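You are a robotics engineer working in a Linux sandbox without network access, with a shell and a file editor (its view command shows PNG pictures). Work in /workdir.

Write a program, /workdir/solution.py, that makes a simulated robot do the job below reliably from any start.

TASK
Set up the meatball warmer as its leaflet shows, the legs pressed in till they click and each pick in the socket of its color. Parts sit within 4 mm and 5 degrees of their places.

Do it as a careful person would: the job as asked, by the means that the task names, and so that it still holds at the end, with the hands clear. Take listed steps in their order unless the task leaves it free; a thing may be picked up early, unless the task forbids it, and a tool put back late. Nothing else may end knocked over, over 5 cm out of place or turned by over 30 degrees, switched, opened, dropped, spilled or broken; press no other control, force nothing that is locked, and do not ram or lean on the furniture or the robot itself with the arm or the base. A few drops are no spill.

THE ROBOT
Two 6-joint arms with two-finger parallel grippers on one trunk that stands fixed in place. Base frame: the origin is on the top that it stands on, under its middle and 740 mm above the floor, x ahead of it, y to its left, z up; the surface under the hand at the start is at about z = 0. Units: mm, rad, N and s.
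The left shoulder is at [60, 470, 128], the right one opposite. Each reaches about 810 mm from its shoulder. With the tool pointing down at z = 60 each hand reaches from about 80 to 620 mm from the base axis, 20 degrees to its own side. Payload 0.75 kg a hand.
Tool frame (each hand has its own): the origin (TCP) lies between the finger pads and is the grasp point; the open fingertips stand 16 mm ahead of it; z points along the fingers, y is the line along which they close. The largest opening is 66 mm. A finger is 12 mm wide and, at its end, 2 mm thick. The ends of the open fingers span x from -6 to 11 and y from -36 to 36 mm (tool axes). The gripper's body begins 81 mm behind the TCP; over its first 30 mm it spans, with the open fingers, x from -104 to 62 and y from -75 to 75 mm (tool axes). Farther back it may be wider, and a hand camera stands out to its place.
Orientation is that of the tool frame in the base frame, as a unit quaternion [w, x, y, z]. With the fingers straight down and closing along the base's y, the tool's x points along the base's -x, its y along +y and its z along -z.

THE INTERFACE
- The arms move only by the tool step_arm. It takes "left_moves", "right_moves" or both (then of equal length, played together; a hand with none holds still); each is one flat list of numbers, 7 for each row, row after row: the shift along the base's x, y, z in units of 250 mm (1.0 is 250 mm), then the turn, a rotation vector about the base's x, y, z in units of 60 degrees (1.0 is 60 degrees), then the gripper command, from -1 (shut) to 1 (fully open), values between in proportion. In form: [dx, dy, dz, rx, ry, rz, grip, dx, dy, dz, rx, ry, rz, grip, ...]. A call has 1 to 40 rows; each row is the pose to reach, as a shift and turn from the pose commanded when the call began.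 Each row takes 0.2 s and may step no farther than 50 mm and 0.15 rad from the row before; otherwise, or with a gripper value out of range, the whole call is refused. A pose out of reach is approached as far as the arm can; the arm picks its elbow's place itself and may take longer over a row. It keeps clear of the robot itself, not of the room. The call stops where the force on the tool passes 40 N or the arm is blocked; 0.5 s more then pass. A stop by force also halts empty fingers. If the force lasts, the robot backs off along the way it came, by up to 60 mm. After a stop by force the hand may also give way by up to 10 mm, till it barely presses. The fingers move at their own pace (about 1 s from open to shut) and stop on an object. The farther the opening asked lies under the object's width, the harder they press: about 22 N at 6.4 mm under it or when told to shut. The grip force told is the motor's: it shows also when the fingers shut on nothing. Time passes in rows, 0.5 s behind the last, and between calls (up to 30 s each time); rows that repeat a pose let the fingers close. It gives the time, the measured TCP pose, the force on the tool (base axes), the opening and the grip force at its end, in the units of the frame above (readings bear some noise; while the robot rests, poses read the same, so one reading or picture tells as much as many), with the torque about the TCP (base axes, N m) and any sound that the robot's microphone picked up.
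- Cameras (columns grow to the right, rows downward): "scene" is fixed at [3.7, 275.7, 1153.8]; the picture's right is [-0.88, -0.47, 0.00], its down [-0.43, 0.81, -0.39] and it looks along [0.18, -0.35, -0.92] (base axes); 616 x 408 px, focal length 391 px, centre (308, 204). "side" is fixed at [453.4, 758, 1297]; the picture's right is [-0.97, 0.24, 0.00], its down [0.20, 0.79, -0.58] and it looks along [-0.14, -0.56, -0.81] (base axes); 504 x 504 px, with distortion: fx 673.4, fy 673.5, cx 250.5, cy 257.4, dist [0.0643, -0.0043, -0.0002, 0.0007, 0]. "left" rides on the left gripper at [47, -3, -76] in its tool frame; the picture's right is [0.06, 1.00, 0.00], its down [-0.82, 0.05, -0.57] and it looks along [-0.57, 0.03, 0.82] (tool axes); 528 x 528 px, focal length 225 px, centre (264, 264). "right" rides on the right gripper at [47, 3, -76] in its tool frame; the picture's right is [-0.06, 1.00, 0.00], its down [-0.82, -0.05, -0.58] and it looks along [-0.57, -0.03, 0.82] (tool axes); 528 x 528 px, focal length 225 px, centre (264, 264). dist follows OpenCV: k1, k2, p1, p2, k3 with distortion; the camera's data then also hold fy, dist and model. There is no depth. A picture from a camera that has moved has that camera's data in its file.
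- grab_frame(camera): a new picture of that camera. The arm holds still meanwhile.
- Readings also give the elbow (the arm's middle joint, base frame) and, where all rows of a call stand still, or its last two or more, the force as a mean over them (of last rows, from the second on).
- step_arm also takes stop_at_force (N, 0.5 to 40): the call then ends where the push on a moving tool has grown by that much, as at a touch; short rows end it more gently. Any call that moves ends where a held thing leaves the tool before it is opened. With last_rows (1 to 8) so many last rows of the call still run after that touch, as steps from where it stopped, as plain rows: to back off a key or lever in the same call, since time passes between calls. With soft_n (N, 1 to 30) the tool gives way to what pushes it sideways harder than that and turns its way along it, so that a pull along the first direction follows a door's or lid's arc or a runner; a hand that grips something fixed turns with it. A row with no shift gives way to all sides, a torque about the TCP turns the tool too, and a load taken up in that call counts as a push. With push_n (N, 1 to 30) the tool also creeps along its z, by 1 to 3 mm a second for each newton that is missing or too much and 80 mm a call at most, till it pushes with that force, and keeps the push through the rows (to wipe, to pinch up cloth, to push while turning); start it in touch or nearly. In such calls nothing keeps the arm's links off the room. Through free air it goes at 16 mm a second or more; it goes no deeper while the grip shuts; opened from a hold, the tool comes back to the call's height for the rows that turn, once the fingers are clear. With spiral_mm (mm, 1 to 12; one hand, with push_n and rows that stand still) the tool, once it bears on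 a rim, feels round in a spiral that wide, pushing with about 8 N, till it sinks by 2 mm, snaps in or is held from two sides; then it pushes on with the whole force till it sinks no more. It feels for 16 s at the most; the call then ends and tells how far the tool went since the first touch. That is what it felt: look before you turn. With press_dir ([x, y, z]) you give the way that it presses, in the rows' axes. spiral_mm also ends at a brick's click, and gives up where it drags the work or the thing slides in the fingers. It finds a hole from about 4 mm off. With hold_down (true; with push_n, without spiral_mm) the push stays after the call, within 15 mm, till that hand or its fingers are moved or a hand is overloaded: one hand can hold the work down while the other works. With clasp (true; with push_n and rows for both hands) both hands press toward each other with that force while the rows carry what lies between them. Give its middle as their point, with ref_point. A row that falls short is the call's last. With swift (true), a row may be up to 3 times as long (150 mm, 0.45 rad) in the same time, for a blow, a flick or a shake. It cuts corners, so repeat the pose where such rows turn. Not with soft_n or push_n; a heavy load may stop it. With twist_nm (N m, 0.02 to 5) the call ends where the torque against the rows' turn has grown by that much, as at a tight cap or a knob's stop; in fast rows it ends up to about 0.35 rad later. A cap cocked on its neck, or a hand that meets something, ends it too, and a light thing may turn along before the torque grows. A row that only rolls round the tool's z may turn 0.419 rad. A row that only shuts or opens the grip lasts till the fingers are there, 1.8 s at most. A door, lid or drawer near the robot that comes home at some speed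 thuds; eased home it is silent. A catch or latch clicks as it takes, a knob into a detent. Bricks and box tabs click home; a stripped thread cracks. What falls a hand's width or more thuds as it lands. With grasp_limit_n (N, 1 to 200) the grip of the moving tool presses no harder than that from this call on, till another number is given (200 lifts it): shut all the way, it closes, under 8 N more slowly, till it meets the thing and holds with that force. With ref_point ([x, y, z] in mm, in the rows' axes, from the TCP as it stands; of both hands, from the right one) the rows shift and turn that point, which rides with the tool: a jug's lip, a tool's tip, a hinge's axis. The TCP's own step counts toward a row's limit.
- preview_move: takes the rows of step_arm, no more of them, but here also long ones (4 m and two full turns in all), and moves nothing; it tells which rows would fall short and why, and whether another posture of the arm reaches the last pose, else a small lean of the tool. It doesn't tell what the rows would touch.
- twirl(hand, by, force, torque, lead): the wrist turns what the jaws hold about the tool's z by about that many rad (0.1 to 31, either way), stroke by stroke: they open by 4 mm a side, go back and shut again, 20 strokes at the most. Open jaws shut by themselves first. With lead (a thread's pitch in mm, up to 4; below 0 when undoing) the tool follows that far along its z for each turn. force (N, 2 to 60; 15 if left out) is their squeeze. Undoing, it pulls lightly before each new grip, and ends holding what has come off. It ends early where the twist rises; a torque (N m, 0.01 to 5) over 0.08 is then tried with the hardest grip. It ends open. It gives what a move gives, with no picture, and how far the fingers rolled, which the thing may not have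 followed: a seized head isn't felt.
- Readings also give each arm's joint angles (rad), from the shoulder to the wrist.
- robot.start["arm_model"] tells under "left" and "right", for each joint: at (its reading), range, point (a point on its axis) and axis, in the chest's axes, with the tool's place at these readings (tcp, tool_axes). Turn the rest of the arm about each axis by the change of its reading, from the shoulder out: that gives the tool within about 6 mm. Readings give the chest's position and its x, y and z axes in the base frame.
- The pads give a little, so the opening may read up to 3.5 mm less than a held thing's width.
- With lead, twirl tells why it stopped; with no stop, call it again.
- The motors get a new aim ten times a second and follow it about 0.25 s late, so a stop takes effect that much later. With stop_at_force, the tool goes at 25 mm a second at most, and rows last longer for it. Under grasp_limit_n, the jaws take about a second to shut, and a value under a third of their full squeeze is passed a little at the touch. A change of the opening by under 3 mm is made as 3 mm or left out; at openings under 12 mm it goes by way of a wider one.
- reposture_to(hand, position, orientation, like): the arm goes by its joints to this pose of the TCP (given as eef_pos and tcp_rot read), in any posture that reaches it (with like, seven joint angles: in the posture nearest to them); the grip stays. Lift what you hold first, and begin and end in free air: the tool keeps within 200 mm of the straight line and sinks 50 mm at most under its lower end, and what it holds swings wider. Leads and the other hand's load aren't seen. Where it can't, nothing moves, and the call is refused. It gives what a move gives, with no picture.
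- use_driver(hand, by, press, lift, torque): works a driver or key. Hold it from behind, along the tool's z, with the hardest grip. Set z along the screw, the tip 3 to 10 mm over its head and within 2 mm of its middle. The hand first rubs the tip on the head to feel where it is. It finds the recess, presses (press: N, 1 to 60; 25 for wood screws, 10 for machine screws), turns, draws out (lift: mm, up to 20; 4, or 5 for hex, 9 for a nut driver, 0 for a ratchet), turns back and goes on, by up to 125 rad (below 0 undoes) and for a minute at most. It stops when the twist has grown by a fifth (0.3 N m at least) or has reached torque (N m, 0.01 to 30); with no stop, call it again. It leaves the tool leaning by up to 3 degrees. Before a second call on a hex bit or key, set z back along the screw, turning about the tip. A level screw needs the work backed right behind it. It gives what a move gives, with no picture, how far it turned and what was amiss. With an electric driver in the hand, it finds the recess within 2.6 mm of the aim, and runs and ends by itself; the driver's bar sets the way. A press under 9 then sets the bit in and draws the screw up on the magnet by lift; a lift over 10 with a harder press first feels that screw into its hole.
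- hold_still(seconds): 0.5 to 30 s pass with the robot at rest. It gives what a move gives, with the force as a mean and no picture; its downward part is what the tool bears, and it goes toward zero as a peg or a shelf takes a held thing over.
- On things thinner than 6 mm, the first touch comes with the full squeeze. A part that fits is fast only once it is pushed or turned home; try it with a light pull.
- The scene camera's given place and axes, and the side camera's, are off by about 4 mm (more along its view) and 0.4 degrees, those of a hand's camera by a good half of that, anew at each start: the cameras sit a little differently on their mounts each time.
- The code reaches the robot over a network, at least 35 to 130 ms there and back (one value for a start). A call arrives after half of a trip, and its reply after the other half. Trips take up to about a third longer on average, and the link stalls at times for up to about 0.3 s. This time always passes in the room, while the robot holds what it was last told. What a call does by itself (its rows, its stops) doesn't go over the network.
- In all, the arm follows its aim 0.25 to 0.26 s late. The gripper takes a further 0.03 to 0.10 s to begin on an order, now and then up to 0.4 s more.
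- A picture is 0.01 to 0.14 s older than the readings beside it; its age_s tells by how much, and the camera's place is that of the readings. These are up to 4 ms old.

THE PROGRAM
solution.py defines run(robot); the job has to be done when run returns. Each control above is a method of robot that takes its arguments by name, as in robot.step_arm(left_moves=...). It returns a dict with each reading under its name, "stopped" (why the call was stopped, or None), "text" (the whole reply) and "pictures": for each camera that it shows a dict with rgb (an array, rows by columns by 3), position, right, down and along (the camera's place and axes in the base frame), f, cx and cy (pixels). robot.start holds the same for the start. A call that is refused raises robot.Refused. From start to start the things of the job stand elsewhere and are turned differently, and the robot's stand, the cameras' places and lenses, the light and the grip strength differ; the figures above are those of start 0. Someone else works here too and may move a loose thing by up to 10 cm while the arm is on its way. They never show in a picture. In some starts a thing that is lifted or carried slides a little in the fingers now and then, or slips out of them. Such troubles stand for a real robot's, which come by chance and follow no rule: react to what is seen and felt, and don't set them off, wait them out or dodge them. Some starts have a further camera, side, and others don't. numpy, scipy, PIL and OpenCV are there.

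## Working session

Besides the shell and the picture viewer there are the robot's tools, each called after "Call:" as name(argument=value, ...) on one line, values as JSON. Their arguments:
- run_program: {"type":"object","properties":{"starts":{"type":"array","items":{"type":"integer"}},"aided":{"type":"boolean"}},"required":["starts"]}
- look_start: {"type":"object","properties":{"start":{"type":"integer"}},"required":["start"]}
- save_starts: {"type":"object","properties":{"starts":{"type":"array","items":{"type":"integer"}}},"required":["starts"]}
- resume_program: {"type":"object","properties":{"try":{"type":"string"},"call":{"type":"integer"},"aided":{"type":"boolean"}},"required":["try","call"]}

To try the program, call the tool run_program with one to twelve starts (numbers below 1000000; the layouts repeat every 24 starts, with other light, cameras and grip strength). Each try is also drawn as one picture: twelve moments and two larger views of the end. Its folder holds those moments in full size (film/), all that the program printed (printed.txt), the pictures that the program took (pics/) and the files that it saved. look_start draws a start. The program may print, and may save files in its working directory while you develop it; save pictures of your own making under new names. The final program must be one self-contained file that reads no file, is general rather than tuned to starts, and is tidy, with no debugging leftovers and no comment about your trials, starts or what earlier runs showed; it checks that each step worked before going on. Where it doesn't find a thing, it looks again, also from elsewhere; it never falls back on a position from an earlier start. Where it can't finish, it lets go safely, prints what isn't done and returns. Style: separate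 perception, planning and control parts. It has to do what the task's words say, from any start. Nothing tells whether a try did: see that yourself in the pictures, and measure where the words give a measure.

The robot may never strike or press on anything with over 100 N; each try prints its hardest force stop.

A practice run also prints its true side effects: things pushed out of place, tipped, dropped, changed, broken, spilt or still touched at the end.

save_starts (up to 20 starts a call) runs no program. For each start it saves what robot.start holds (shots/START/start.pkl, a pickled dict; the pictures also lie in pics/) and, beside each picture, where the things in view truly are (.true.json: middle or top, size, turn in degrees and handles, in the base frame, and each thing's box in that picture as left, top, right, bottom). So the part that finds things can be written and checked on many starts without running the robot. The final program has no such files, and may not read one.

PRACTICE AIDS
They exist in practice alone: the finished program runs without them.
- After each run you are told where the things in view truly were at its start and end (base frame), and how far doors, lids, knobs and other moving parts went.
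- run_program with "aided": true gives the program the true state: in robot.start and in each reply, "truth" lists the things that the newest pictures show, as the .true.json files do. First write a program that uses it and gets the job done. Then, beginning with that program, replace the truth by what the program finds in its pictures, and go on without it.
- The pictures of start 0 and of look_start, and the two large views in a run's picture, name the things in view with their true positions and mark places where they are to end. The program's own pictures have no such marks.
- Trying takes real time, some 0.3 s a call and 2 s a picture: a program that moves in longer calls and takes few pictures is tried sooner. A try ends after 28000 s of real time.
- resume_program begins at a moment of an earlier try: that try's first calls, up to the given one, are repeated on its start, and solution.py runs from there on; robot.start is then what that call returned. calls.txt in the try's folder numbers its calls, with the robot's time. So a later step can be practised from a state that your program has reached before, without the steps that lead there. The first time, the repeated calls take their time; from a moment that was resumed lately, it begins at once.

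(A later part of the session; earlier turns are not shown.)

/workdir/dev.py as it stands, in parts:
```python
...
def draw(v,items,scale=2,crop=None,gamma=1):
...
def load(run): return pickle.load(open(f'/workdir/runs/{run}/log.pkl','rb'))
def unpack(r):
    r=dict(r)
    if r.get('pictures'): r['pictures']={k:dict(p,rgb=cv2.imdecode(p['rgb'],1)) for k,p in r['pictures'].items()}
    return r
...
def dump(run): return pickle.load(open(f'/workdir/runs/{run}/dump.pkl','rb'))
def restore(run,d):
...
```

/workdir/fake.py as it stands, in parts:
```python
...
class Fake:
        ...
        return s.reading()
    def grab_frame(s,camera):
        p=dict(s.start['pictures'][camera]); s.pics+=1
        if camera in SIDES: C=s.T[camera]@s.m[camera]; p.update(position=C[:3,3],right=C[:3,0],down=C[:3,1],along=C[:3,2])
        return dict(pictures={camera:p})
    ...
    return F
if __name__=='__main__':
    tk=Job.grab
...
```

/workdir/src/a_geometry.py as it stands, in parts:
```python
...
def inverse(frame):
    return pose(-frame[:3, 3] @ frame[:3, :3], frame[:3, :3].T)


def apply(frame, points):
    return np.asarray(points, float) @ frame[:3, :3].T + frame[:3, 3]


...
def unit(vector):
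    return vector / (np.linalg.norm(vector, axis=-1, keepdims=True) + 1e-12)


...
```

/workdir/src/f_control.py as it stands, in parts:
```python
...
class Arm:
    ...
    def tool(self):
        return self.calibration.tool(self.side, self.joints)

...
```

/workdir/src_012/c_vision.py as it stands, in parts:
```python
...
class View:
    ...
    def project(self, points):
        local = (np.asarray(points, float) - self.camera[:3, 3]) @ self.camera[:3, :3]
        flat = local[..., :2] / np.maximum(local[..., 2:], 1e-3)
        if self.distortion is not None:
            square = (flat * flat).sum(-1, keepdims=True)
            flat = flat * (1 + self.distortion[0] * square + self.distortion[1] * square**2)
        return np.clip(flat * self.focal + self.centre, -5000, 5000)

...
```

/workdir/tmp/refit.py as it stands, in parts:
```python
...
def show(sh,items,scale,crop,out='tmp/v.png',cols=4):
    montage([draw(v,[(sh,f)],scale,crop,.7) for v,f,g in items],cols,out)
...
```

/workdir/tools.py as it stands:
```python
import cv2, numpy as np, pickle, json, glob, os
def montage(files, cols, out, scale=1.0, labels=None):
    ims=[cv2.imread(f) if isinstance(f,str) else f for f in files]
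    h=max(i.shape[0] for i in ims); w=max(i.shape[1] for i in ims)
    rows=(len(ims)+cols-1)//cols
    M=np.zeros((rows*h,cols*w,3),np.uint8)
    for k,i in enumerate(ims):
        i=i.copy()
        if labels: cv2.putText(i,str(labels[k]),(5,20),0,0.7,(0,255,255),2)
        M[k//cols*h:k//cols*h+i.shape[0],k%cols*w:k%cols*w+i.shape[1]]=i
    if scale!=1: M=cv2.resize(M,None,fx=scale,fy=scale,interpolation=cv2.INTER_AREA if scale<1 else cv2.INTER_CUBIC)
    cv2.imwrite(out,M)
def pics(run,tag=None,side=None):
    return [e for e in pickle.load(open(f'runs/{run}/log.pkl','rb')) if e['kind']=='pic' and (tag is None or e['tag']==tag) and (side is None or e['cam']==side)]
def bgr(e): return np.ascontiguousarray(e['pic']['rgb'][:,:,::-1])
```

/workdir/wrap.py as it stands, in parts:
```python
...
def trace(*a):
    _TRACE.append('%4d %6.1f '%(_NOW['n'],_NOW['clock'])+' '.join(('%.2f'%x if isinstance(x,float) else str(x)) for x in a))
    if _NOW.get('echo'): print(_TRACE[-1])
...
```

Call:
run_program(starts=[12,13,15,16,18,19,20,5], aided=true)

```text
start 12: the program ran to its end; ended at 1771 s after 1165 calls; force stops 0; side effects: none; picture: runs/013_start12/film.png
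truly, at the start (base frame, mm): candle cup middle [157.0, -243.0, 12.0], turned -107.0 degrees; tea light middle [377.0, -437.0, 21.0], turned 90.0 degrees; candle cup middle [302.0, -480.0, 16.0], turned -168.0 degrees; tea light middle [468.0, -474.0, 21.0], turned -109.0 degrees; pot ring middle [264.0, 362.0, 15.0], turned -176.0 degrees; small pot middle [429.0, 290.0, 45.0], turned -93.0 degrees; pot lid middle [304.0, 196.0, 31.0], turned 87.0 degrees; green pick middle [268.0, -319.0, 16.0], turned -104.0 degrees; white pick middle [308.0, -319.0, 16.0], turned -104.0 degrees; red pick middle [348.0, -320.0, 16.0], turned -104.0 degrees; orange pick middle [388.0, -320.0, 16.0], turned -104.0 degrees; blue pick middle [428.0, -320.0, 16.0], turned -104.0 degrees; yellow pick middle [468.0, -321.0, 16.0], turned -104.0 degrees; leg middle [213.0, -251.0, 46.0], turned 90.0 degrees; leg middle [213.0, -306.0, 46.0], turned 90.0 degrees; leg middle [212.0, -361.0, 46.0], turned 90.0 degrees
truly, at the end (base frame, mm): candle cup middle [343.0, -22.0, 28.0], turned 165.0 degrees; tea light middle [344.0, -77.0, 36.0], turned 167.0 degrees; candle cup middle [343.0, -77.0, 28.0], turned -40.0 degrees; tea light middle [343.0, -22.0, 36.0], turned -48.0 degrees; pot ring middle [330.0, -57.0, 90.0], turned 150.0 degrees; small pot middle [333.0, -49.0, 122.0], turned -180.0 degrees; pot lid middle [334.0, -48.0, 170.0], turned 156.0 degrees; green pick middle [387.0, 65.0, 84.0], turned 89.0 degrees; white pick middle [389.0, -167.0, 84.0], turned -90.0 degrees; red pick middle [279.0, 68.0, 83.0], turned 89.0 degrees; orange pick middle [336.0, -166.0, 84.0], turned -90.0 degrees; blue pick middle [281.0, -163.0, 83.0], turned -91.0 degrees; yellow pick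 middle [336.0, 67.0, 83.0], turned 91.0 degrees; leg middle [301.0, 7.0, 58.0], turned 104.0 degrees; leg middle [400.0, -50.0, 58.0], turned 76.0 degrees; leg middle [301.0, -107.0, 58.0], turned 123.0 degrees
Trying again, as the left arm finds no way.
Trying again, as no grasp takes the white pick to its place.
Trying again, as the white pick is nowhere to be seen.
Trying again, as no arm gets to a viewpoint.
Trying again, as no arm gets to a viewpoint.
Not done, as not in place: white pick.

start 13: the program ran to its end; ended at 1800 s after 1158 calls; force stops 2, the hardest at 40 N; side effects: none; picture: runs/013_start13/film.png
truly, at the start (base frame, mm): candle cup middle [139.0, -268.0, 7.0], turned -39.0 degrees; tea light middle [402.0, -424.0, 21.0], turned -168.0 degrees; candle cup middle [309.0, -440.0, 17.0], turned 90.0 degrees; tea light middle [463.0, -430.0, 21.0], turned 122.0 degrees; pot ring middle [163.0, 291.0, 12.0], turned 81.0 degrees; small pot middle [368.0, 391.0, 43.0], turned -97.0 degrees; pot lid middle [314.0, 180.0, 31.0], turned 90.0 degrees; green pick middle [274.0, -323.0, 16.0], turned -101.0 degrees; white pick middle [314.0, -323.0, 16.0], turned -101.0 degrees; red pick middle [354.0, -323.0, 16.0], turned -101.0 degrees; orange pick middle [394.0, -323.0, 16.0], turned -101.0 degrees; blue pick middle [434.0, -323.0, 16.0], turned -101.0 degrees; yellow pick middle [474.0, -323.0, 16.0], turned -101.0 degrees; leg middle [219.0, -255.0, 46.0], turned 90.0 degrees; leg middle [219.0, -310.0, 46.0], turned 90.0 degrees; leg middle [219.0, -365.0, 46.0], turned 90.0 degrees
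truly, at the end (base frame, mm): candle cup middle [342.0, -22.0, 28.0], turned -22.0 degrees; tea light middle [342.0, -76.0, 36.0], turned -108.0 degrees; candle cup middle [341.0, -76.0, 28.0], turned 146.0 degrees; tea light middle [342.0, -21.0, 36.0], turned 179.0 degrees; pot ring middle [331.0, -57.0, 90.0], turned 150.0 degrees; small pot middle [334.0, -50.0, 122.0], turned -180.0 degrees; pot lid middle [335.0, -51.0, 170.0], turned 150.0 degrees; green pick middle [391.0, 67.0, 83.0], turned 90.0 degrees; white pick middle [389.0, -168.0, 83.0], turned -91.0 degrees; red pick middle [280.0, 68.0, 83.0], turned 90.0 degrees; orange pick middle [335.0, -167.0, 84.0], turned -91.0 degrees; blue pick middle [280.0, -165.0, 84.0], turned -91.0 degrees; yellow pick middle [333.0, 66.0, 84.0], turned 90.0 degrees; leg middle [301.0, 7.0, 58.0], turned 136.0 degrees; pick board middle [351.0, -350.0, 13.0], turned -90.0 degrees; pot board middle [349.0, 250.0, 13.0], turned -90.0 degrees
Trying again, as the right arm was stopped (stopped in row 3 (right hand): the held thing left the tool; the commanded pose is now the measured one).
Trying again, as the right arm was stopped (stopped in row 11 (right hand): the force on the tool passed its limit at 40 N (the readings are from after the stop); the commanded pose is now the measured one).
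Trying again, as the right arm was stopped (stopped in row 9 (right hand): the force on the tool passed its limit at 40 N (the readings are from after the stop); the commanded pose is now the measured one).
Trying again, as the left arm finds no way.
Trying again, as the left arm finds no way.
Trying again, as the left arm finds no way.
Trying again, as no arm gets to a viewpoint.
Trying again, as no arm gets to a viewpoint.
Trying again, as no arm gets to a viewpoint.
Trying again, as no arm gets to a viewpoint.
Trying again, as no arm gets to a viewpoint.
Trying again, as no arm gets to a viewpoint.
Not done, as not in place: white pick.

start 15: the program ran to its end; ended at 1075 s after 729 calls; force stops 0; side effects: none; picture: runs/013_start15/film.png
truly, at the start (base frame, mm): candle cup middle [135.0, -274.0, 7.0], turned 41.0 degrees; tea light middle [402.0, -486.0, 18.0], turned 85.0 degrees; candle cup middle [327.0, -454.0, 17.0], turned -63.0 degrees; tea light middle [473.0, -463.0, 21.0], turned 20.0 degrees; pot ring middle [180.0, 339.0, 13.0], turned 1.0 degrees; small pot middle [419.0, 272.0, 45.0], turned -89.0 degrees; pot lid middle [300.0, 171.0, 31.0], turned 91.0 degrees; green pick middle [274.0, -322.0, 16.0], turned -100.0 degrees; white pick middle [314.0, -322.0, 16.0], turned -100.0 degrees; red pick middle [354.0, -322.0, 16.0], turned -100.0 degrees; orange pick middle [394.0, -322.0, 16.0], turned -100.0 degrees; blue pick middle [434.0, -322.0, 16.0], turned -100.0 degrees; yellow pick middle [474.0, -322.0, 16.0], turned -100.0 degrees; leg middle [219.0, -255.0, 46.0], turned 90.0 degrees; leg middle [219.0, -310.0, 46.0], turned 90.0 degrees; leg middle [219.0, -365.0, 46.0], turned 90.0 degrees
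truly, at the end (base frame, mm): candle cup middle [341.0, -78.0, 28.0], turned -15.0 degrees; tea light middle [402.0, -486.0, 18.0], turned 85.0 degrees; candle cup middle [343.0, -23.0, 28.0], turned 40.0 degrees; tea light middle [342.0, -24.0, 36.0], turned 86.0 degrees; pot ring middle [180.0, 339.0, 13.0], turned 1.0 degrees; small pot middle [419.0, 272.0, 45.0], turned -89.0 degrees; pot lid middle [300.0, 171.0, 31.0], turned 91.0 degrees; green pick middle [274.0, -322.0, 16.0], turned -103.0 degrees; white pick middle [314.0, -322.0, 16.0], turned -103.0 degrees; red pick middle [354.0, -322.0, 16.0], turned -103.0 degrees; orange pick middle [394.0, -322.0, 16.0], turned -103.0 degrees; blue pick middle [434.0, -322.0, 16.0], turned -103.0 degrees; yellow pick middle [474.0, -322.0, 16.0], turned -103.0 degrees; leg middle [219.0, -255.0, 46.0], turned 90.0 degrees; leg middle [219.0, -310.0, 46.0], turned 90.0 degrees; leg middle [219.0, -365.0, 46.0], turned 90.0 degrees
Trying again, as the tea light is nowhere to be seen.
Trying again, as the tea light is nowhere to be seen.
Trying again, as the tea light is nowhere to be seen.
Trying again, as the tea light is nowhere to be seen.
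Trying again, as the tea light is nowhere to be seen.
Trying again, as the tea light is nowhere to be seen.
Trying again, as the tea light is nowhere to be seen.
Stopping, as the tea light does not get into its place.
Not done, as not in place: pot, lid, pot ring, tea light, leg, leg, leg, red pick, orange pick, yellow pick, green pick, blue pick, white pick.

start 16: the program ran to its end; ended at 1854 s after 1207 calls; force stops 0; side effects: none; picture: runs/013_start16/film.png
truly, at the start (base frame, mm): candle cup middle [134.0, -300.0, 7.0], turned -63.0 degrees; tea light middle [384.0, -440.0, 21.0], turned 90.0 degrees; candle cup middle [309.0, -440.0, 17.0], turned 90.0 degrees; tea light middle [448.0, -447.0, 21.0], turned 129.0 degrees; pot ring middle [271.0, 392.0, 13.0], turned -16.0 degrees; small pot middle [423.0, 278.0, 45.0], turned -92.0 degrees; pot lid middle [300.0, 181.0, 31.0], turned 88.0 degrees; green pick middle [274.0, -322.0, 16.0], turned -101.0 degrees; white pick middle [314.0, -322.0, 16.0], turned -101.0 degrees; red pick middle [354.0, -322.0, 16.0], turned -101.0 degrees; orange pick middle [394.0, -322.0, 16.0], turned -101.0 degrees; blue pick middle [434.0, -322.0, 16.0], turned -101.0 degrees; yellow pick middle [474.0, -322.0, 16.0], turned -101.0 degrees; leg middle [219.0, -255.0, 46.0], turned 90.0 degrees; leg middle [219.0, -310.0, 46.0], turned 90.0 degrees; leg middle [219.0, -365.0, 46.0], turned 90.0 degrees
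truly, at the end (base frame, mm): candle cup middle [341.0, -76.0, 28.0], turned -61.0 degrees; tea light middle [343.0, -22.0, 36.0], turned 151.0 degrees; candle cup middle [342.0, -22.0, 28.0], turned -178.0 degrees; tea light middle [342.0, -76.0, 36.0], turned -178.0 degrees; pot ring middle [330.0, -42.0, 90.0], turned 30.0 degrees; small pot middle [334.0, -49.0, 122.0], turned 180.0 degrees; pot lid middle [335.0, -50.0, 170.0], turned 147.0 degrees; green pick middle [390.0, 67.0, 83.0], turned 90.0 degrees; white pick middle [388.0, -163.0, 84.0], turned -90.0 degrees; red pick middle [270.0, 105.0, 6.0], turned -2.0 degrees; orange pick middle [336.0, -165.0, 84.0], turned -88.0 degrees; blue pick middle [280.0, -167.0, 83.0], turned -90.0 degrees; yellow pick middle [335.0, 66.0, 84.0], turned 90.0 degrees; leg middle [301.0, 7.0, 58.0], turned 135.0 degrees; leg middle [400.0, -50.0, 58.0], turned 87.0 degrees; leg middle [301.0, -107.0, 58.0], turned 120.0 degrees
Trying again, as no grasp takes the red pick to its place.
Trying again, as no grasp takes the red pick to its place.
Trying again, as no grasp takes the red pick to its place.
Trying again, as no grasp takes the red pick to its place.
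Trying again, as no grasp takes the red pick to its place.
Trying again, as the right arm finds no way.
Trying again, as the white pick is nowhere to be seen.
Trying again, as the white pick is nowhere to be seen.
Trying again, as no arm gets to a viewpoint.
Trying again, as no arm gets to a viewpoint.
Trying again, as no arm gets to a viewpoint.
Not done, as not in place: red pick, white pick.

start 18: the program ran to its end; ended at 2466 s after 1556 calls; force stops 0; side effects: none; picture: runs/013_start18/film.png
truly, at the start (base frame, mm): candle cup middle [206.0, -452.0, 17.0], turned 102.0 degrees; tea light middle [384.0, -440.0, 21.0], turned 90.0 degrees; candle cup middle [309.0, -440.0, 17.0], turned 90.0 degrees; tea light middle [454.0, -431.0, 21.0], turned -86.0 degrees; pot ring middle [116.0, 279.0, 11.0], turned 74.0 degrees; small pot middle [410.0, 357.0, 45.0], turned -10.0 degrees; pot lid middle [295.0, 199.0, 31.0], turned -150.0 degrees; green pick middle [274.0, -322.0, 16.0], turned -104.0 degrees; white pick middle [314.0, -322.0, 16.0], turned -104.0 degrees; red pick middle [354.0, -322.0, 16.0], turned -104.0 degrees; orange pick middle [394.0, -322.0, 16.0], turned -104.0 degrees; blue pick middle [434.0, -322.0, 16.0], turned -104.0 degrees; yellow pick middle [474.0, -322.0, 16.0], turned -104.0 degrees; leg middle [219.0, -255.0, 46.0], turned 90.0 degrees; leg middle [219.0, -310.0, 46.0], turned 90.0 degrees; leg middle [219.0, -365.0, 46.0], turned 90.0 degrees
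truly, at the end (base frame, mm): candle cup middle [342.0, -22.0, 28.0], turned -170.0 degrees; tea light middle [344.0, -76.0, 36.0], turned 162.0 degrees; candle cup middle [343.0, -77.0, 28.0], turned 138.0 degrees; tea light middle [341.0, -23.0, 36.0], turned -38.0 degrees; pot ring middle [330.0, -56.0, 90.0], turned 150.0 degrees; small pot middle [335.0, -50.0, 122.0], turned 1.0 degrees; pot lid middle [336.0, -50.0, 170.0], turned -92.0 degrees; green pick middle [388.0, 66.0, 84.0], turned 90.0 degrees; white pick middle [391.0, -164.0, 84.0], turned -91.0 degrees; red pick middle [278.0, 63.0, 83.0], turned 90.0 degrees; orange pick middle [334.0, -166.0, 84.0], turned -90.0 degrees; blue pick middle [278.0, -167.0, 84.0], turned -90.0 degrees; yellow pick middle [332.0, 67.0, 83.0], turned 89.0 degrees; leg middle [301.0, 7.0, 58.0], turned 105.0 degrees; leg middle [400.0, -50.0, 58.0], turned 88.0 degrees; leg middle [301.0, -107.0, 58.0], turned 123.0 degrees
Trying again, as the left arm finds no way.
Trying again, as the right arm finds no way.
Trying again, as the white pick is nowhere to be seen.
Trying again, as the white pick is nowhere to be seen.
Trying again, as no arm gets to a viewpoint.
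Trying again, as no arm gets to a viewpoint.
Trying again, as no arm gets to a viewpoint.
Trying again, as no arm gets to a viewpoint.
Trying again, as the orange pick is not seen clearly.
Trying again, as the orange pick is not seen clearly.
Trying again, as the orange pick is not seen clearly.
Trying again, as the orange pick is not seen clearly.
Trying again, as the orange pick is not seen clearly.
Trying again, as the orange pick is not seen clearly.
Not done, as not in place: orange pick, white pick.

start 19: the program ran to its end; ended at 1595 s after 1038 calls; force stops 0; side effects: none; picture: runs/013_start19/film.png
truly, at the start (base frame, mm): candle cup middle [241.0, -440.0, 14.0], turned -114.0 degrees; tea light middle [384.0, -390.0, 21.0], turned 90.0 degrees; candle cup middle [309.0, -390.0, 17.0], turned 90.0 degrees; tea light middle [447.0, -427.0, 21.0], turned -88.0 degrees; pot ring middle [245.0, 425.0, 15.0], turned 146.0 degrees; small pot middle [442.0, 416.0, 45.0], turned -122.0 degrees; pot lid middle [303.0, 235.0, 31.0], turned 88.0 degrees; green pick middle [274.0, -272.0, 16.0], turned -102.0 degrees; white pick middle [314.0, -272.0, 16.0], turned -102.0 degrees; red pick middle [354.0, -272.0, 16.0], turned -102.0 degrees; orange pick middle [394.0, -272.0, 16.0], turned -102.0 degrees; blue pick middle [434.0, -272.0, 16.0], turned -102.0 degrees; yellow pick middle [474.0, -272.0, 16.0], turned -102.0 degrees; leg middle [219.0, -205.0, 46.0], turned 90.0 degrees; leg middle [219.0, -260.0, 46.0], turned 90.0 degrees; leg middle [219.0, -315.0, 46.0], turned 90.0 degrees
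truly, at the end (base frame, mm): candle cup middle [342.0, 27.0, 28.0], turned 66.0 degrees; tea light middle [342.0, -28.0, 36.0], turned 132.0 degrees; candle cup middle [342.0, -27.0, 28.0], turned 136.0 degrees; tea light middle [342.0, 26.0, 36.0], turned -37.0 degrees; pot ring middle [330.0, -6.0, 90.0], turned 150.0 degrees; small pot middle [335.0, 1.0, 122.0], turned -179.0 degrees; pot lid middle [336.0, 2.0, 170.0], turned 133.0 degrees; green pick middle [389.0, 118.0, 83.0], turned 91.0 degrees; white pick middle [390.0, -112.0, 83.0], turned -90.0 degrees; red pick middle [279.0, 116.0, 84.0], turned 90.0 degrees; orange pick middle [369.0, -116.0, 27.0], turned -26.0 degrees; blue pick middle [280.0, -115.0, 84.0], turned -90.0 degrees; yellow pick middle [333.0, 117.0, 83.0], turned 90.0 degrees; leg middle [301.0, 57.0, 58.0], turned 133.0 degrees; leg middle [400.0, 0.0, 58.0], turned 26.0 degrees; leg middle [301.0, -57.0, 58.0], turned 16.0 degrees
Trying again, as the right arm was stopped (out of reach).
Trying again, as no arm gets to a viewpoint.
Trying again, as no arm gets to a viewpoint.
Trying again, as no arm gets to a viewpoint.
Trying again, as no arm gets to a viewpoint.
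Trying again, as no arm gets to a viewpoint.
Trying again, as no arm gets to a viewpoint.
Trying again, as no grasp takes the orange pick to its place.
Trying again, as no grasp takes the orange pick to its place.
Trying again, as no grasp takes the orange pick to its place.
Trying again, as no grasp takes the orange pick to its place.
Trying again, as no grasp takes the orange pick to its place.
Trying again, as no grasp takes the orange pick to its place.
Not done, as not in place: orange pick, white pick.

start 20: the program ran to its end; ended at 3021 s after 1822 calls; force stops 0; side effects: none; picture: runs/013_start20/film.png
truly, at the start (base frame, mm): candle cup middle [139.0, -346.0, 7.0], turned 139.0 degrees; tea light middle [384.0, -440.0, 21.0], turned 90.0 degrees; candle cup middle [309.0, -440.0, 17.0], turned 90.0 degrees; tea light middle [441.0, -461.0, 21.0], turned 109.0 degrees; pot ring middle [216.0, 370.0, 15.0], turned -173.0 degrees; small pot middle [425.0, 369.0, 45.0], turned 73.0 degrees; pot lid middle [308.0, 182.0, 31.0], turned 92.0 degrees; green pick middle [274.0, -323.0, 16.0], turned -102.0 degrees; white pick middle [314.0, -323.0, 16.0], turned -102.0 degrees; red pick middle [354.0, -323.0, 16.0], turned -102.0 degrees; orange pick middle [394.0, -323.0, 16.0], turned -102.0 degrees; blue pick middle [434.0, -323.0, 16.0], turned -102.0 degrees; yellow pick middle [474.0, -323.0, 16.0], turned -102.0 degrees; leg middle [219.0, -255.0, 46.0], turned 90.0 degrees; leg middle [219.0, -310.0, 46.0], turned 90.0 degrees; leg middle [219.0, -365.0, 46.0], turned 90.0 degrees
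truly, at the end (base frame, mm): candle cup middle [342.0, -24.0, 28.0], turned -179.0 degrees; tea light middle [342.0, -79.0, 36.0], turned 152.0 degrees; candle cup middle [342.0, -79.0, 28.0], turned 150.0 degrees; tea light middle [341.0, -25.0, 36.0], turned -156.0 degrees; pot ring middle [331.0, -45.0, 90.0], turned 30.0 degrees; small pot middle [336.0, -52.0, 122.0], turned 0.0 degrees; pot lid middle [336.0, -53.0, 170.0], turned 156.0 degrees; green pick middle [390.0, 65.0, 84.0], turned 89.0 degrees; white pick middle [387.0, -167.0, 83.0], turned -90.0 degrees; red pick middle [282.0, 64.0, 84.0], turned 92.0 degrees; orange pick middle [334.0, -168.0, 84.0], turned -90.0 degrees; blue pick middle [282.0, -167.0, 84.0], turned -90.0 degrees; yellow pick middle [336.0, 62.0, 83.0], turned 90.0 degrees; leg middle [302.0, 6.0, 58.0], turned 112.0 degrees; leg middle [302.0, -108.0, 58.0], turned 105.0 degrees; leg middle [401.0, -51.0, 58.0], turned 104.0 degrees
Trying again, as the right arm finds no way.
Trying again, as the tea light has been moved.
Trying again, as the left arm was stopped (stopped in row 6 (left hand): the held thing left the tool; the commanded pose is now the measured one).
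Trying again, as the left arm was stopped (stopped in row 4 (left hand): the held thing left the tool; the commanded pose is now the measured one).
Trying again, as the pot ring is nowhere to be seen.
Trying again, as the pot ring is nowhere to be seen.
Trying again, as the pot ring is nowhere to be seen.
Trying again, as the right arm finds no way.
Trying again, as the white pick is nowhere to be seen.
Trying again, as the white pick is nowhere to be seen.
Trying again, as the white pick is nowhere to be seen.
Trying again, as the white pick is nowhere to be seen.
Trying again, as the white pick is nowhere to be seen.
Trying again, as the white pick is nowhere to be seen.
Not done, as not in place: white pick.

start 5: the program ran to its end; ended at 2466 s after 1536 calls; force stops 0; side effects: none; picture: runs/013_start5/film.png
truly, at the start (base frame, mm): candle cup middle [141.0, -361.0, 7.0], turned -178.0 degrees; tea light middle [384.0, -440.0, 21.0], turned 90.0 degrees; candle cup middle [301.0, -478.0, 17.0], turned -53.0 degrees; tea light middle [462.0, -462.0, 21.0], turned -60.0 degrees; pot ring middle [235.0, 363.0, 15.0], turned 12.0 degrees; small pot middle [415.0, 375.0, 45.0], turned 84.0 degrees; pot lid middle [298.0, 202.0, 31.0], turned 90.0 degrees; green pick middle [274.0, -323.0, 16.0], turned -101.0 degrees; white pick middle [314.0, -323.0, 16.0], turned -101.0 degrees; red pick middle [354.0, -323.0, 16.0], turned -101.0 degrees; orange pick middle [394.0, -323.0, 16.0], turned -101.0 degrees; blue pick middle [434.0, -323.0, 16.0], turned -101.0 degrees; yellow pick middle [474.0, -323.0, 16.0], turned -101.0 degrees; leg middle [219.0, -255.0, 46.0], turned 90.0 degrees; leg middle [219.0, -310.0, 46.0], turned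 90.0 degrees; leg middle [219.0, -365.0, 46.0], turned 90.0 degrees
truly, at the end (base frame, mm): candle cup middle [342.0, -24.0, 28.0], turned -173.0 degrees; tea light middle [343.0, -76.0, 36.0], turned 158.0 degrees; candle cup middle [343.0, -76.0, 28.0], turned 8.0 degrees; tea light middle [342.0, -24.0, 36.0], turned 33.0 degrees; pot ring middle [342.0, -49.0, 90.0], turned -90.0 degrees; small pot middle [335.0, -50.0, 122.0], turned 1.0 degrees; pot lid middle [335.0, -50.0, 170.0], turned 154.0 degrees; green pick middle [389.0, 68.0, 83.0], turned 89.0 degrees; white pick middle [391.0, -164.0, 84.0], turned -90.0 degrees; red pick middle [281.0, 67.0, 83.0], turned 90.0 degrees; orange pick middle [333.0, -168.0, 83.0], turned -90.0 degrees; blue pick middle [278.0, -167.0, 83.0], turned -90.0 degrees; yellow pick middle [336.0, 63.0, 83.0], turned 89.0 degrees; leg middle [301.0, 7.0, 58.0], turned 137.0 degrees; leg middle [400.0, -50.0, 58.0], turned 83.0 degrees; leg middle [301.0, -107.0, 58.0], turned 118.0 degrees
Trying again, as the fingers missed the candle cup.
Trying again, as the white pick is nowhere to be seen.
Trying again, as the white pick is nowhere to be seen.
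Trying again, as the white pick is nowhere to be seen.
Trying again, as no arm gets to a viewpoint.
Trying again, as no arm gets to a viewpoint.
Trying again, as no arm gets to a viewpoint.
Trying again, as the orange pick is not seen clearly.
Trying again, as the orange pick is not seen clearly.
Trying again, as the orange pick is not seen clearly.
Trying again, as the orange pick is not seen clearly.
Trying again, as the orange pick is not seen clearly.
Not done, as not in place: white pick.
```

```bash
cd /workdir && for s in 12 13 15 16 18 19 20 5; do echo "== $s: $(tail -1 runs/013_start$s/trace.txt)"; grep -e "TROUBLE in advance" -e "NOT THERE" -e REVIEWED runs/013_start$s/trace.txt | sed 's/TROUBLE in advance//' | cut -c1-75 | awk '{k=$0; sub(/^ *[0-9]+ +[0-9.]+/,"",k); if(k!=p) print; p=k}'; done
```

```text
== 12: 1165 1771.3 end; real 3850.28 cpu 377.70
 675  996.9  the left arm finds no way
 879 1322.6  no grasp takes the white pick to its place
1031 1528.2  the white pick is nowhere to be seen
1041 1579.8  no arm gets to a viewpoint
1163 1765.2 REVIEWED 14
== 13: 1158 1799.8 end; real 4085.22 cpu 342.99
 370  518.5  the right arm was stopped (stopped in row 3 (right hand): the 
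 400  561.5  the right arm was stopped (stopped in row 11 (right hand): the
 431  605.3  the right arm was stopped (stopped in row 9 (right hand): the 
 551  769.4  the left arm finds no way
1044 1626.9  no arm gets to a viewpoint
1156 1791.8 REVIEWED 14
== 15:  729 1075.4 end; real 2469.81 cpu 406.77
 283  387.7  the tea light is nowhere to be seen
== 16: 1207 1853.6 end; real 3965.56 cpu 440.54
 794 1196.4  no grasp takes the red pick to its place
 841 1263.6  the right arm finds no way
 981 1453.0  the white pick is nowhere to be seen
1074 1640.6  no arm gets to a viewpoint
1205 1846.8 REVIEWED 14
== 18: 1556 2466.3 end; real 5366.38 cpu 633.58
 606  891.6  the left arm finds no way
 688 1059.9  the right arm finds no way
1027 1578.9  the white pick is nowhere to be seen
1119 1759.0  no arm gets to a viewpoint
1192 1877.9  the orange pick is not seen clearly
1554 2459.3 REVIEWED 14
== 19: 1038 1595.1 end; real 3621.99 cpu 321.19
 106  151.7  the right arm was stopped (out of reach)
 869 1347.8  no arm gets to a viewpoint
 949 1452.0  no grasp takes the orange pick to its place
1036 1589.7 REVIEWED 14
== 20: 1822 3020.5 end; real 6755.59 cpu 1159.79
 102  143.3  the right arm finds no way
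 223  320.7  the tea light has been moved
 472  645.8  the left arm was stopped (stopped in row 6 (left hand): the he
 506  707.6  the left arm was stopped (stopped in row 4 (left hand): the he
 598  853.0  the pot ring is nowhere to be seen
1079 1751.1  the right arm finds no way
1308 2115.3  the white pick is nowhere to be seen
1820 3013.7 REVIEWED 14
== 5: 1536 2466.1 end; real 5279.62 cpu 660.62
 111  160.4  the fingers missed the candle cup
 989 1471.5  the white pick is nowhere to be seen
1163 1795.7  no arm gets to a viewpoint
1309 2054.9  the orange pick is not seen clearly
1534 2459.2 REVIEWED 14
```

```bash
cd /workdir && cat > tmp/sum.py <<'E'
import sys,re,glob,collections
for f in sorted(glob.glob(f'/workdir/runs/{sys.argv[1]}_start*/trace.txt')):
    out=[]; cur=''
    for l in open(f):
        if 'GRABBED' in l: cur+='g'
        elif ' lower ' in l and 'TROUBLE' not in l: cur+='+' if 'True' in l else '-'
        elif 'PRESS' in l: cur+='P' if 'True' in l else 'p'
        elif 'TROUBLE in advance' in l: cur+='!'
        elif 'DONE' in l: w=l.split(); out.append('%s:%s(%s)'%(w[3][:3] if 'pick' in l else w[-2][:3],cur,w[-1][1:] if w[-1][0]=='0' else w[-1])); cur=''
        elif 'TROUBLE in assemble' in l: out.append('FAIL:'+cur); cur=''
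        elif 'REVIEWED' in l: break
    print(f.split('/')[-2][9:],' '.join(out))
E
python3 tmp/sum.py 013
```

```text
12 cup:g+(.25) cup:g+(.24) lig:g+(.34) lig:g+(.57) leg:g+gP(.00) leg:g+gP(.00) leg:g+gP(.00) rin:g+(.10) pot:g+(.21) lid:g+(.36) gre:g+g+(.59) yel:g+g!+g+(.84) red:g+g+(.94) FAIL:g+!g+g+!!! ora:g+(.77) blu:g+(.92)
13 cup:g+(.18) cup:g+(.17) lig:g+(.29) lig:g+(.29) leg:g+gP(.00) leg:g+g!g!g!gp(.00) leg:g+gP(.00) rin:g!+g+(.29) pot:g+(.25) lid:g+(.37) gre:g+g!+g!g+(.96) yel:g+g+(.17) red:g+g-+(.83) FAIL:g+!!!!!! ora:g+(.78) blu:g+(.25)
15 cup:g+(.22) cup:g+(.26) lig:g+(.30) FAIL:!!!!!!!
16 cup:g+(.28) cup:g+(.25) lig:g+(.37) lig:g+(.54) leg:g+gP(.00) leg:g+gP(.00) leg:g+gP(.00) rin:g+(.24) pot:g+(.24) lid:g+(.31) gre:g+g+(.70) yel:g+g+(.52) FAIL:g+g+!!!!! FAIL:g!+g+!!!!! ora:g+(.66) blu:g+(.93)
18 cup:g+(.22) cup:g+(.12) lig:g+(.18) lig:g+(.58) leg:g+gP(.00) leg:g+gP(.00) leg:g+gP(.00) rin:g+(.22) pot:g+(.46) lid:g+(.24) gre:g+g!g+(.37) yel:g!+g+g+(.93) red:g+g+g+(.84) FAIL:g+!!!!!! FAIL:g+!!!!!! blu:g+g--+g+g+(.69)
19 cup:!g+(.21) cup:g+(.15) lig:g+(.45) lig:g+(.26) leg:g+gP(.00) leg:g+gP(.00) leg:g+gP(.00) rin:g+(.21) pot:g+(.32) lid:g+(.22) gre:g+g+(.79) yel:g+g+g+(.83) red:g+g+(.31) FAIL:g+!!!!!! FAIL:g+!!!!!! blu:g+(.35)
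20 cup:!g+(.19) cup:g+(.20) lig:g+(.25) lig:!g+(.34) leg:g+gP(.00) leg:g+gP(.00) leg:g+gP(.00) rin:g!g!!!!g+(.15) pot:g+(.67) lid:g+(.34) gre:g+g+(.33) yel:g+g+(.95) red:g!+g+g+(.65) FAIL:g+!!!!!! ora:g+(.61) blu:g+(.68)
5 cup:!g+(.20) cup:g+(.23) lig:g+(.22) lig:g+(.17) leg:g+gP(.00) leg:g+gP(.00) leg:g+gP(.00) rin:g+(.25) pot:g+(.56) lid:g+(.22) gre:g+g+(.94) yel:g+g+(.89) red:g+g+g+g+(.86) FAIL:g+!!!!!! ora:g+!!!!!(.98) blu:g+(.95)
```

```bash
cd /workdir && for s in 12 5 18; do echo == $s; awk '/DONE lid/{f=1} f' runs/013_start$s/trace.txt | grep -A4 "  PUT" | grep -e "measure" -e colour -e LOCATED | grep -v "\-2[0-9][0-9]\." | cut -c1-125 | awk '/measure/{m=$1" "$4" "$8; next} /colour/{c=$4; print m, "colour", c; next} {print "        ",$7,$8,$9,$10,$11,$12,$13,$14,$15}' | head -28; done
```

```text
== 12
621 green 0.76 colour 0.89
661 yellow 0.56 colour 0.89
701 yellow 0.55 colour 0.89
740 yellow 0.75 colour 0.84
779 red 0.58 colour 0.89
820 red 0.69 colour 0.79
867 white 0.18 colour 0.00
915 white 0.61 colour 0.89
951 white 0.50 colour 0.10
1095 orange 0.57 colour 0.10
1149 blue 0.60 colour 0.89
== 5
605 green 0.62 colour 0.89
644 green 0.68 colour 0.89
683 yellow 0.69 colour 0.89
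720 yellow 0.66 colour 0.89
758 red 0.60 colour 0.89
794 red 0.64 colour 0.89
829 red 0.66 colour 0.79
864 red 0.67 colour 0.74
909 white 0.74 colour 0.10
1212 orange 0.73 colour 0.10
1520 blue 0.70 colour 0.74
== 18
593 green 0.60 colour 0.89
         [-180.3 -197. 5.2] tilt [13.4 55.7] yaw -98.74 
663 green 0.69 colour 0.89
712 yellow 0.56 colour 0.89
787 yellow 0.61 colour 0.89
825 red 0.62 colour 0.89
         [-177.9 -199.5 5.5] tilt [12.6 55.9] yaw -98.01 
863 red 0.59 colour 0.89
901 red 0.64 colour 0.89
947 white 0.63 colour 0.10
1168 orange 0.65 colour 0.10
1415 blue 0.62 colour 0.89
1471 blue 0.58 colour 0.89
1505 blue 0.54 colour 0.89
1540 blue 0.59 colour 0.89
```

```bash
cd /workdir && cat > tmp/show.py <<'E'
import sys; sys.path.insert(0,'/workdir')
from dev import *
# usage: show.py scale crop run:n[:view] ...   -> tmp/o.png
scale,crop=float(sys.argv[1]),int(sys.argv[2]); ims=[]; lab=[]
for a in sys.argv[3:]:
    a=a.split(':'); run=a[0].replace('s','_start'); n=int(a[1])
    d=[d for d in dump(run) if d['n']==n and d['frame'] is not None][-1]; sc,p,V=restore(run,d)
    for v in (V if len(a)<3 else [V[int(a[2])]]):
        ims.append(draw(v,[(p.kind.shape,d['frame'])],scale,crop,0.6)); lab.append(':'.join(a[:2]))
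montage(ims,min(len(ims),4),'/workdir/tmp/o.png',1,lab)
E
cat > tmp/raw.py <<'E'
import sys; sys.path.insert(0,'/workdir')
from dev import *
# usage: raw.py scale run:n[,n..] ...   -> tmp/o.png
ims=[]; lab=[]
for a in sys.argv[2:]:
    run,ns=a.split(':'); L=load(run.replace('s','_start'))
    for n in map(int,ns.split(',')):
        while L[n][0]!='grab_frame': n+=1
        p=list(unpack(L[n][2])['pictures'].values())[0]; ims.append((255*(p['rgb'][:,:,::-1]/255.)**.6).astype(np.uint8)); lab.append(f'{run}:{n}')
montage(ims,min(len(ims),4),'/workdir/tmp/o.png',float(sys.argv[1]),lab)
E
python3 tmp/show.py 0.75 0 013s5:909 013s5:1212 013s5:864 013s12:867
```

```text
(no output)
```

View /workdir/tmp/o.png

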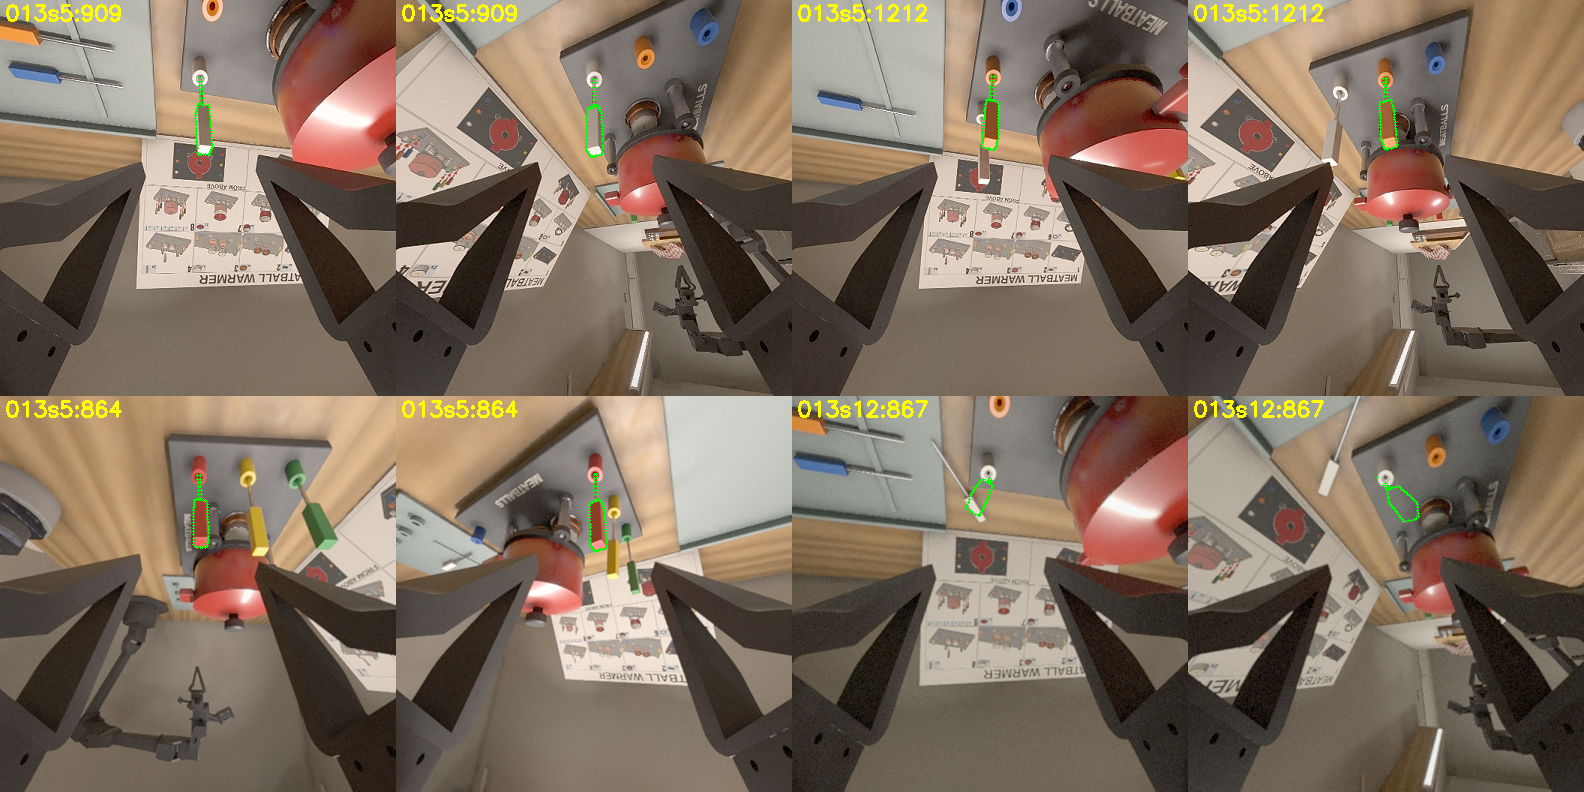

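```bash
cd /workdir && tr() { grep -v -e register -e preview runs/013_start$1/trace.txt | awk -v a=$2 -v b=$3 '$1>=a && $1<=b' | cut -c1-5,13-150; }; echo 12; tr 12 826 867; echo 16; tr 16 755 780; echo 19; tr 19 895 935;  for s in 12 13 16 18 19 20 5; do awk '/DONE lid/{f=1} f' runs/013_start$s/trace.txt | grep -e " load " -e "lower" | grep -B1 "lower True [5-9]" | grep load | sed 's/.*load//; s/width.*//' | tr -d '\n'; echo; done
```

```text
12
 828       measure white pick 2 merit 0.61 moved [2.1 1.7 0.4] [ 0.6  0.  -0. ]
 828       colour 0.89
 828 LOCATED white pick right [ -22.5 -207.2   16.1] tilt [ -0.9 -57.3] yaw -165.69
 828   plan right 3.10 grasp 0 to [ 390.1 -163.1   21.7] [0. 0. 1.] q [-0.1  0.1  2.5  1.   1.   0.7]
 831       measure white pick 3 merit 0.60 moved [ 0.1 -0.   0.1] [0.1 0.1 0. ]
 831       measure white pick 1 merit 0.69 moved [ 0.2 -0.2  0.5] [-0.2 -1.   0.8]
 835     home_in 3 [ 0.1 -0.5  2.5] [-0.1 -0.1 -0.1]
 838   GRABBED white pick width 10.90 in hand [-0.3 -0.1  0.1 -0.2 -0.  -0.1]
 840       measure white pick 1 merit 0.59 moved [0.2 0.9 0.9] [ 0.  -0.3 -0.1]
 840       measure white pick 1 merit 0.65 moved [-0.6  1.1 -4. ] [ -0.7 -10.8  -1.4]
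 840     load [  2.3  -0.3   0.7   1.3 -10.8   0.4] width 10.90 q [-0.1  0.   2.5  1.   1.   0.7]
 846     travel option 1
 847       measure white pick 1 merit 0.48 moved [ 0.8  0.6 -0.6] [ 0.8 -0.4 -0.1]
 847       measure white pick 1 merit 0.52 moved [-2.1  0.7 -0.1] [ 0.4  6.9 -1.1]
 847     load [  2.2  -0.1   1.5   0.7 -11.2   1. ] width 10.90 q [ 1.   0.1  1.8 -0.6  1.   1.2]
 850     home_in 3 [0.5 0.1 0.8] [ 0.1 -0.   0.3]
 857     lower True 7 [ 0.6  0.4 -0.4] F [0.4 2.6 4.2]
 860   PUT
 867       measure white pick 2 merit 0.18 moved [-4.7 -2.8 -7.8] [ 15.6 -16.2 -11.8]
 867       colour 0.00
16
 755   GRABBED red pick width 10.80 in hand [ 0.9 -0.6 -0.5 -0.2  0.   0.2]
 757       measure red pick 1 merit 0.57 moved [-0.1 -0.2  0.3] [-0.4  0.6 -0. ]
 757       measure red pick 1 merit 0.57 moved [-0.1 -0.2  0.3] [-0.4  0.6 -0.1]
 757     load [ 1.  -0.4 -0.4  0.   0.6 -0.1] width 10.80 q [-1.   0.4  1.8 -0.8  1.1 -1.2]
 761       measure red pick 1 merit 0.46 moved [0.  0.2 0.3] [-0.1 -0.6  0. ]
 761       measure red pick 1 merit 0.53 moved [0.1 8.6 1.1] [-0.5 13.7 -0.1]
 761     load [ 1.1 -0.2 -2.4  0.5 14.3 -0.4] width 10.80 q [-0.8  0.   2.  -1.1  0.7  1.5]
 765     home_in 4 [-0.3  0.2  0.6] [ 0.   0.2 -0.1]
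 772     lower True 7 [-0.7  0.2 -1.1] F [ 0.2 -1.7  4.4]
 775   PUT
19
 895   GRABBED orange pick width 10.90 in hand [-1.  -0.2  0.2  0.2 -0.2  0.3]
 897       measure orange pick 1 merit 0.63 moved [-0.3  1.3 -0.4] [-0.2  0.1 -0.2]
 897       measure orange pick 1 merit 0.73 moved [-0.3  1.4 -5.3] [ -0.3 -10.1   0.5]
 897     load [  0.6  -0.4   2.1   0.  -10.3  -0.3] width 10.90 q [0.1 0.2 2.2 1.  0.9 1. ]
 901       measure orange pick 1 merit 0.58 moved [-0.4 -2.3 -0.1] [0.2 3.4 0.1]
 901       measure orange pick 1 merit 0.59 moved [-0.5 -5.1  1.2] [ 0.1 10.5 -0.3]
 901     load [ 1.  -0.   1.8 -0.1 -7.  -0.2] width 10.90 q [ 0.7  0.   1.9  0.6  0.9 -1.1]
 920     home_in 19 [-0.3  0.5  0.5] [-0.  -0.1 -0.1]
 927     lower True 7 [ 2.8 -1.3 -0.3] F [ 1.4 -2.   4.9]
 929 step_arm heard: thud
 930   PUT






grep: runs/013_start-d/trace.txt: No such file or directory
grep: runs/013_start-d/trace.txt: No such file or directory
grep: runs/013_start-d/trace.txt: No such file or directory
grep: runs/013_start-d/trace.txt: No such file or directory
grep: runs/013_start-d/trace.txt: No such file or directory
grep: runs/013_start-d/trace.txt: No such file or directory
grep: runs/013_start-d/trace.txt: No such file or directory
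```

```bash
cd /workdir && cat > tmp/tip.py <<'E'
import sys; sys.path.insert(0,'/workdir')
from dev import *
# strips along the pick's axis for all in-hand looks with a seeing grasp; reference = pose at the grab
def cases(runs):
    for run in runs:
        D=dump(run); last=None; ref=None
        for k,d in enumerate(D):
            if 'pick' not in d['part'] or d['pivot'] is None or isinstance(d['doubt'],str): ref=None if d['pivot'] is None else ref; continue
            if d['n']==last: continue
            last=d['n']; tool=d['views'][0]['tool']; f=inverse(tool)@d['prior']
            if ref is None: ref=f
            if ref[2,2]<-0.55 and ref[0,2]<0: yield run,d,ref
if __name__=='__main__':
  S=[];lab=[]
  for run,d,ref in cases(['013_start'+s for s in sys.argv[1:]]):
    sc,p,V=restore(run,d); v=V[0]; f=v.tool@ref
    a,b=v.project(apply(f,[[0,0,0],[0,0,30]])); t=unit(a-b); n=np.array([-t[1],t[0]])
    g=(a+np.arange(60,-60,-.5)[:,None,None]*t+np.arange(-12,12,.5)[None,:,None]*n).astype(np.float32)
    im=cv2.remap((255*(v.rgb[:,:,::-1]/255.)**.6).astype(np.uint8),g[...,0],g[...,1],cv2.INTER_CUBIC); im[120,:6]=(0,255,0); im[120,-6:]=(0,255,0); im[:,-1]=0
    cv2.putText(im,str(d['n']),(0,10),0,.35,(0,255,255)); cv2.putText(im,run[9:],(0,22),0,.35,(0,255,255)); S.append(im)
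  while len(S)%32: S.append(S[0]*0)
  cv2.imwrite('/workdir/tmp/o.png',np.vstack([np.hstack(S[i:i+32]) for i in range(0,len(S),32)])); print(len(S))
E
python3 tmp/tip.py 12 13 16 18 19 20 5
```

```text
128
```

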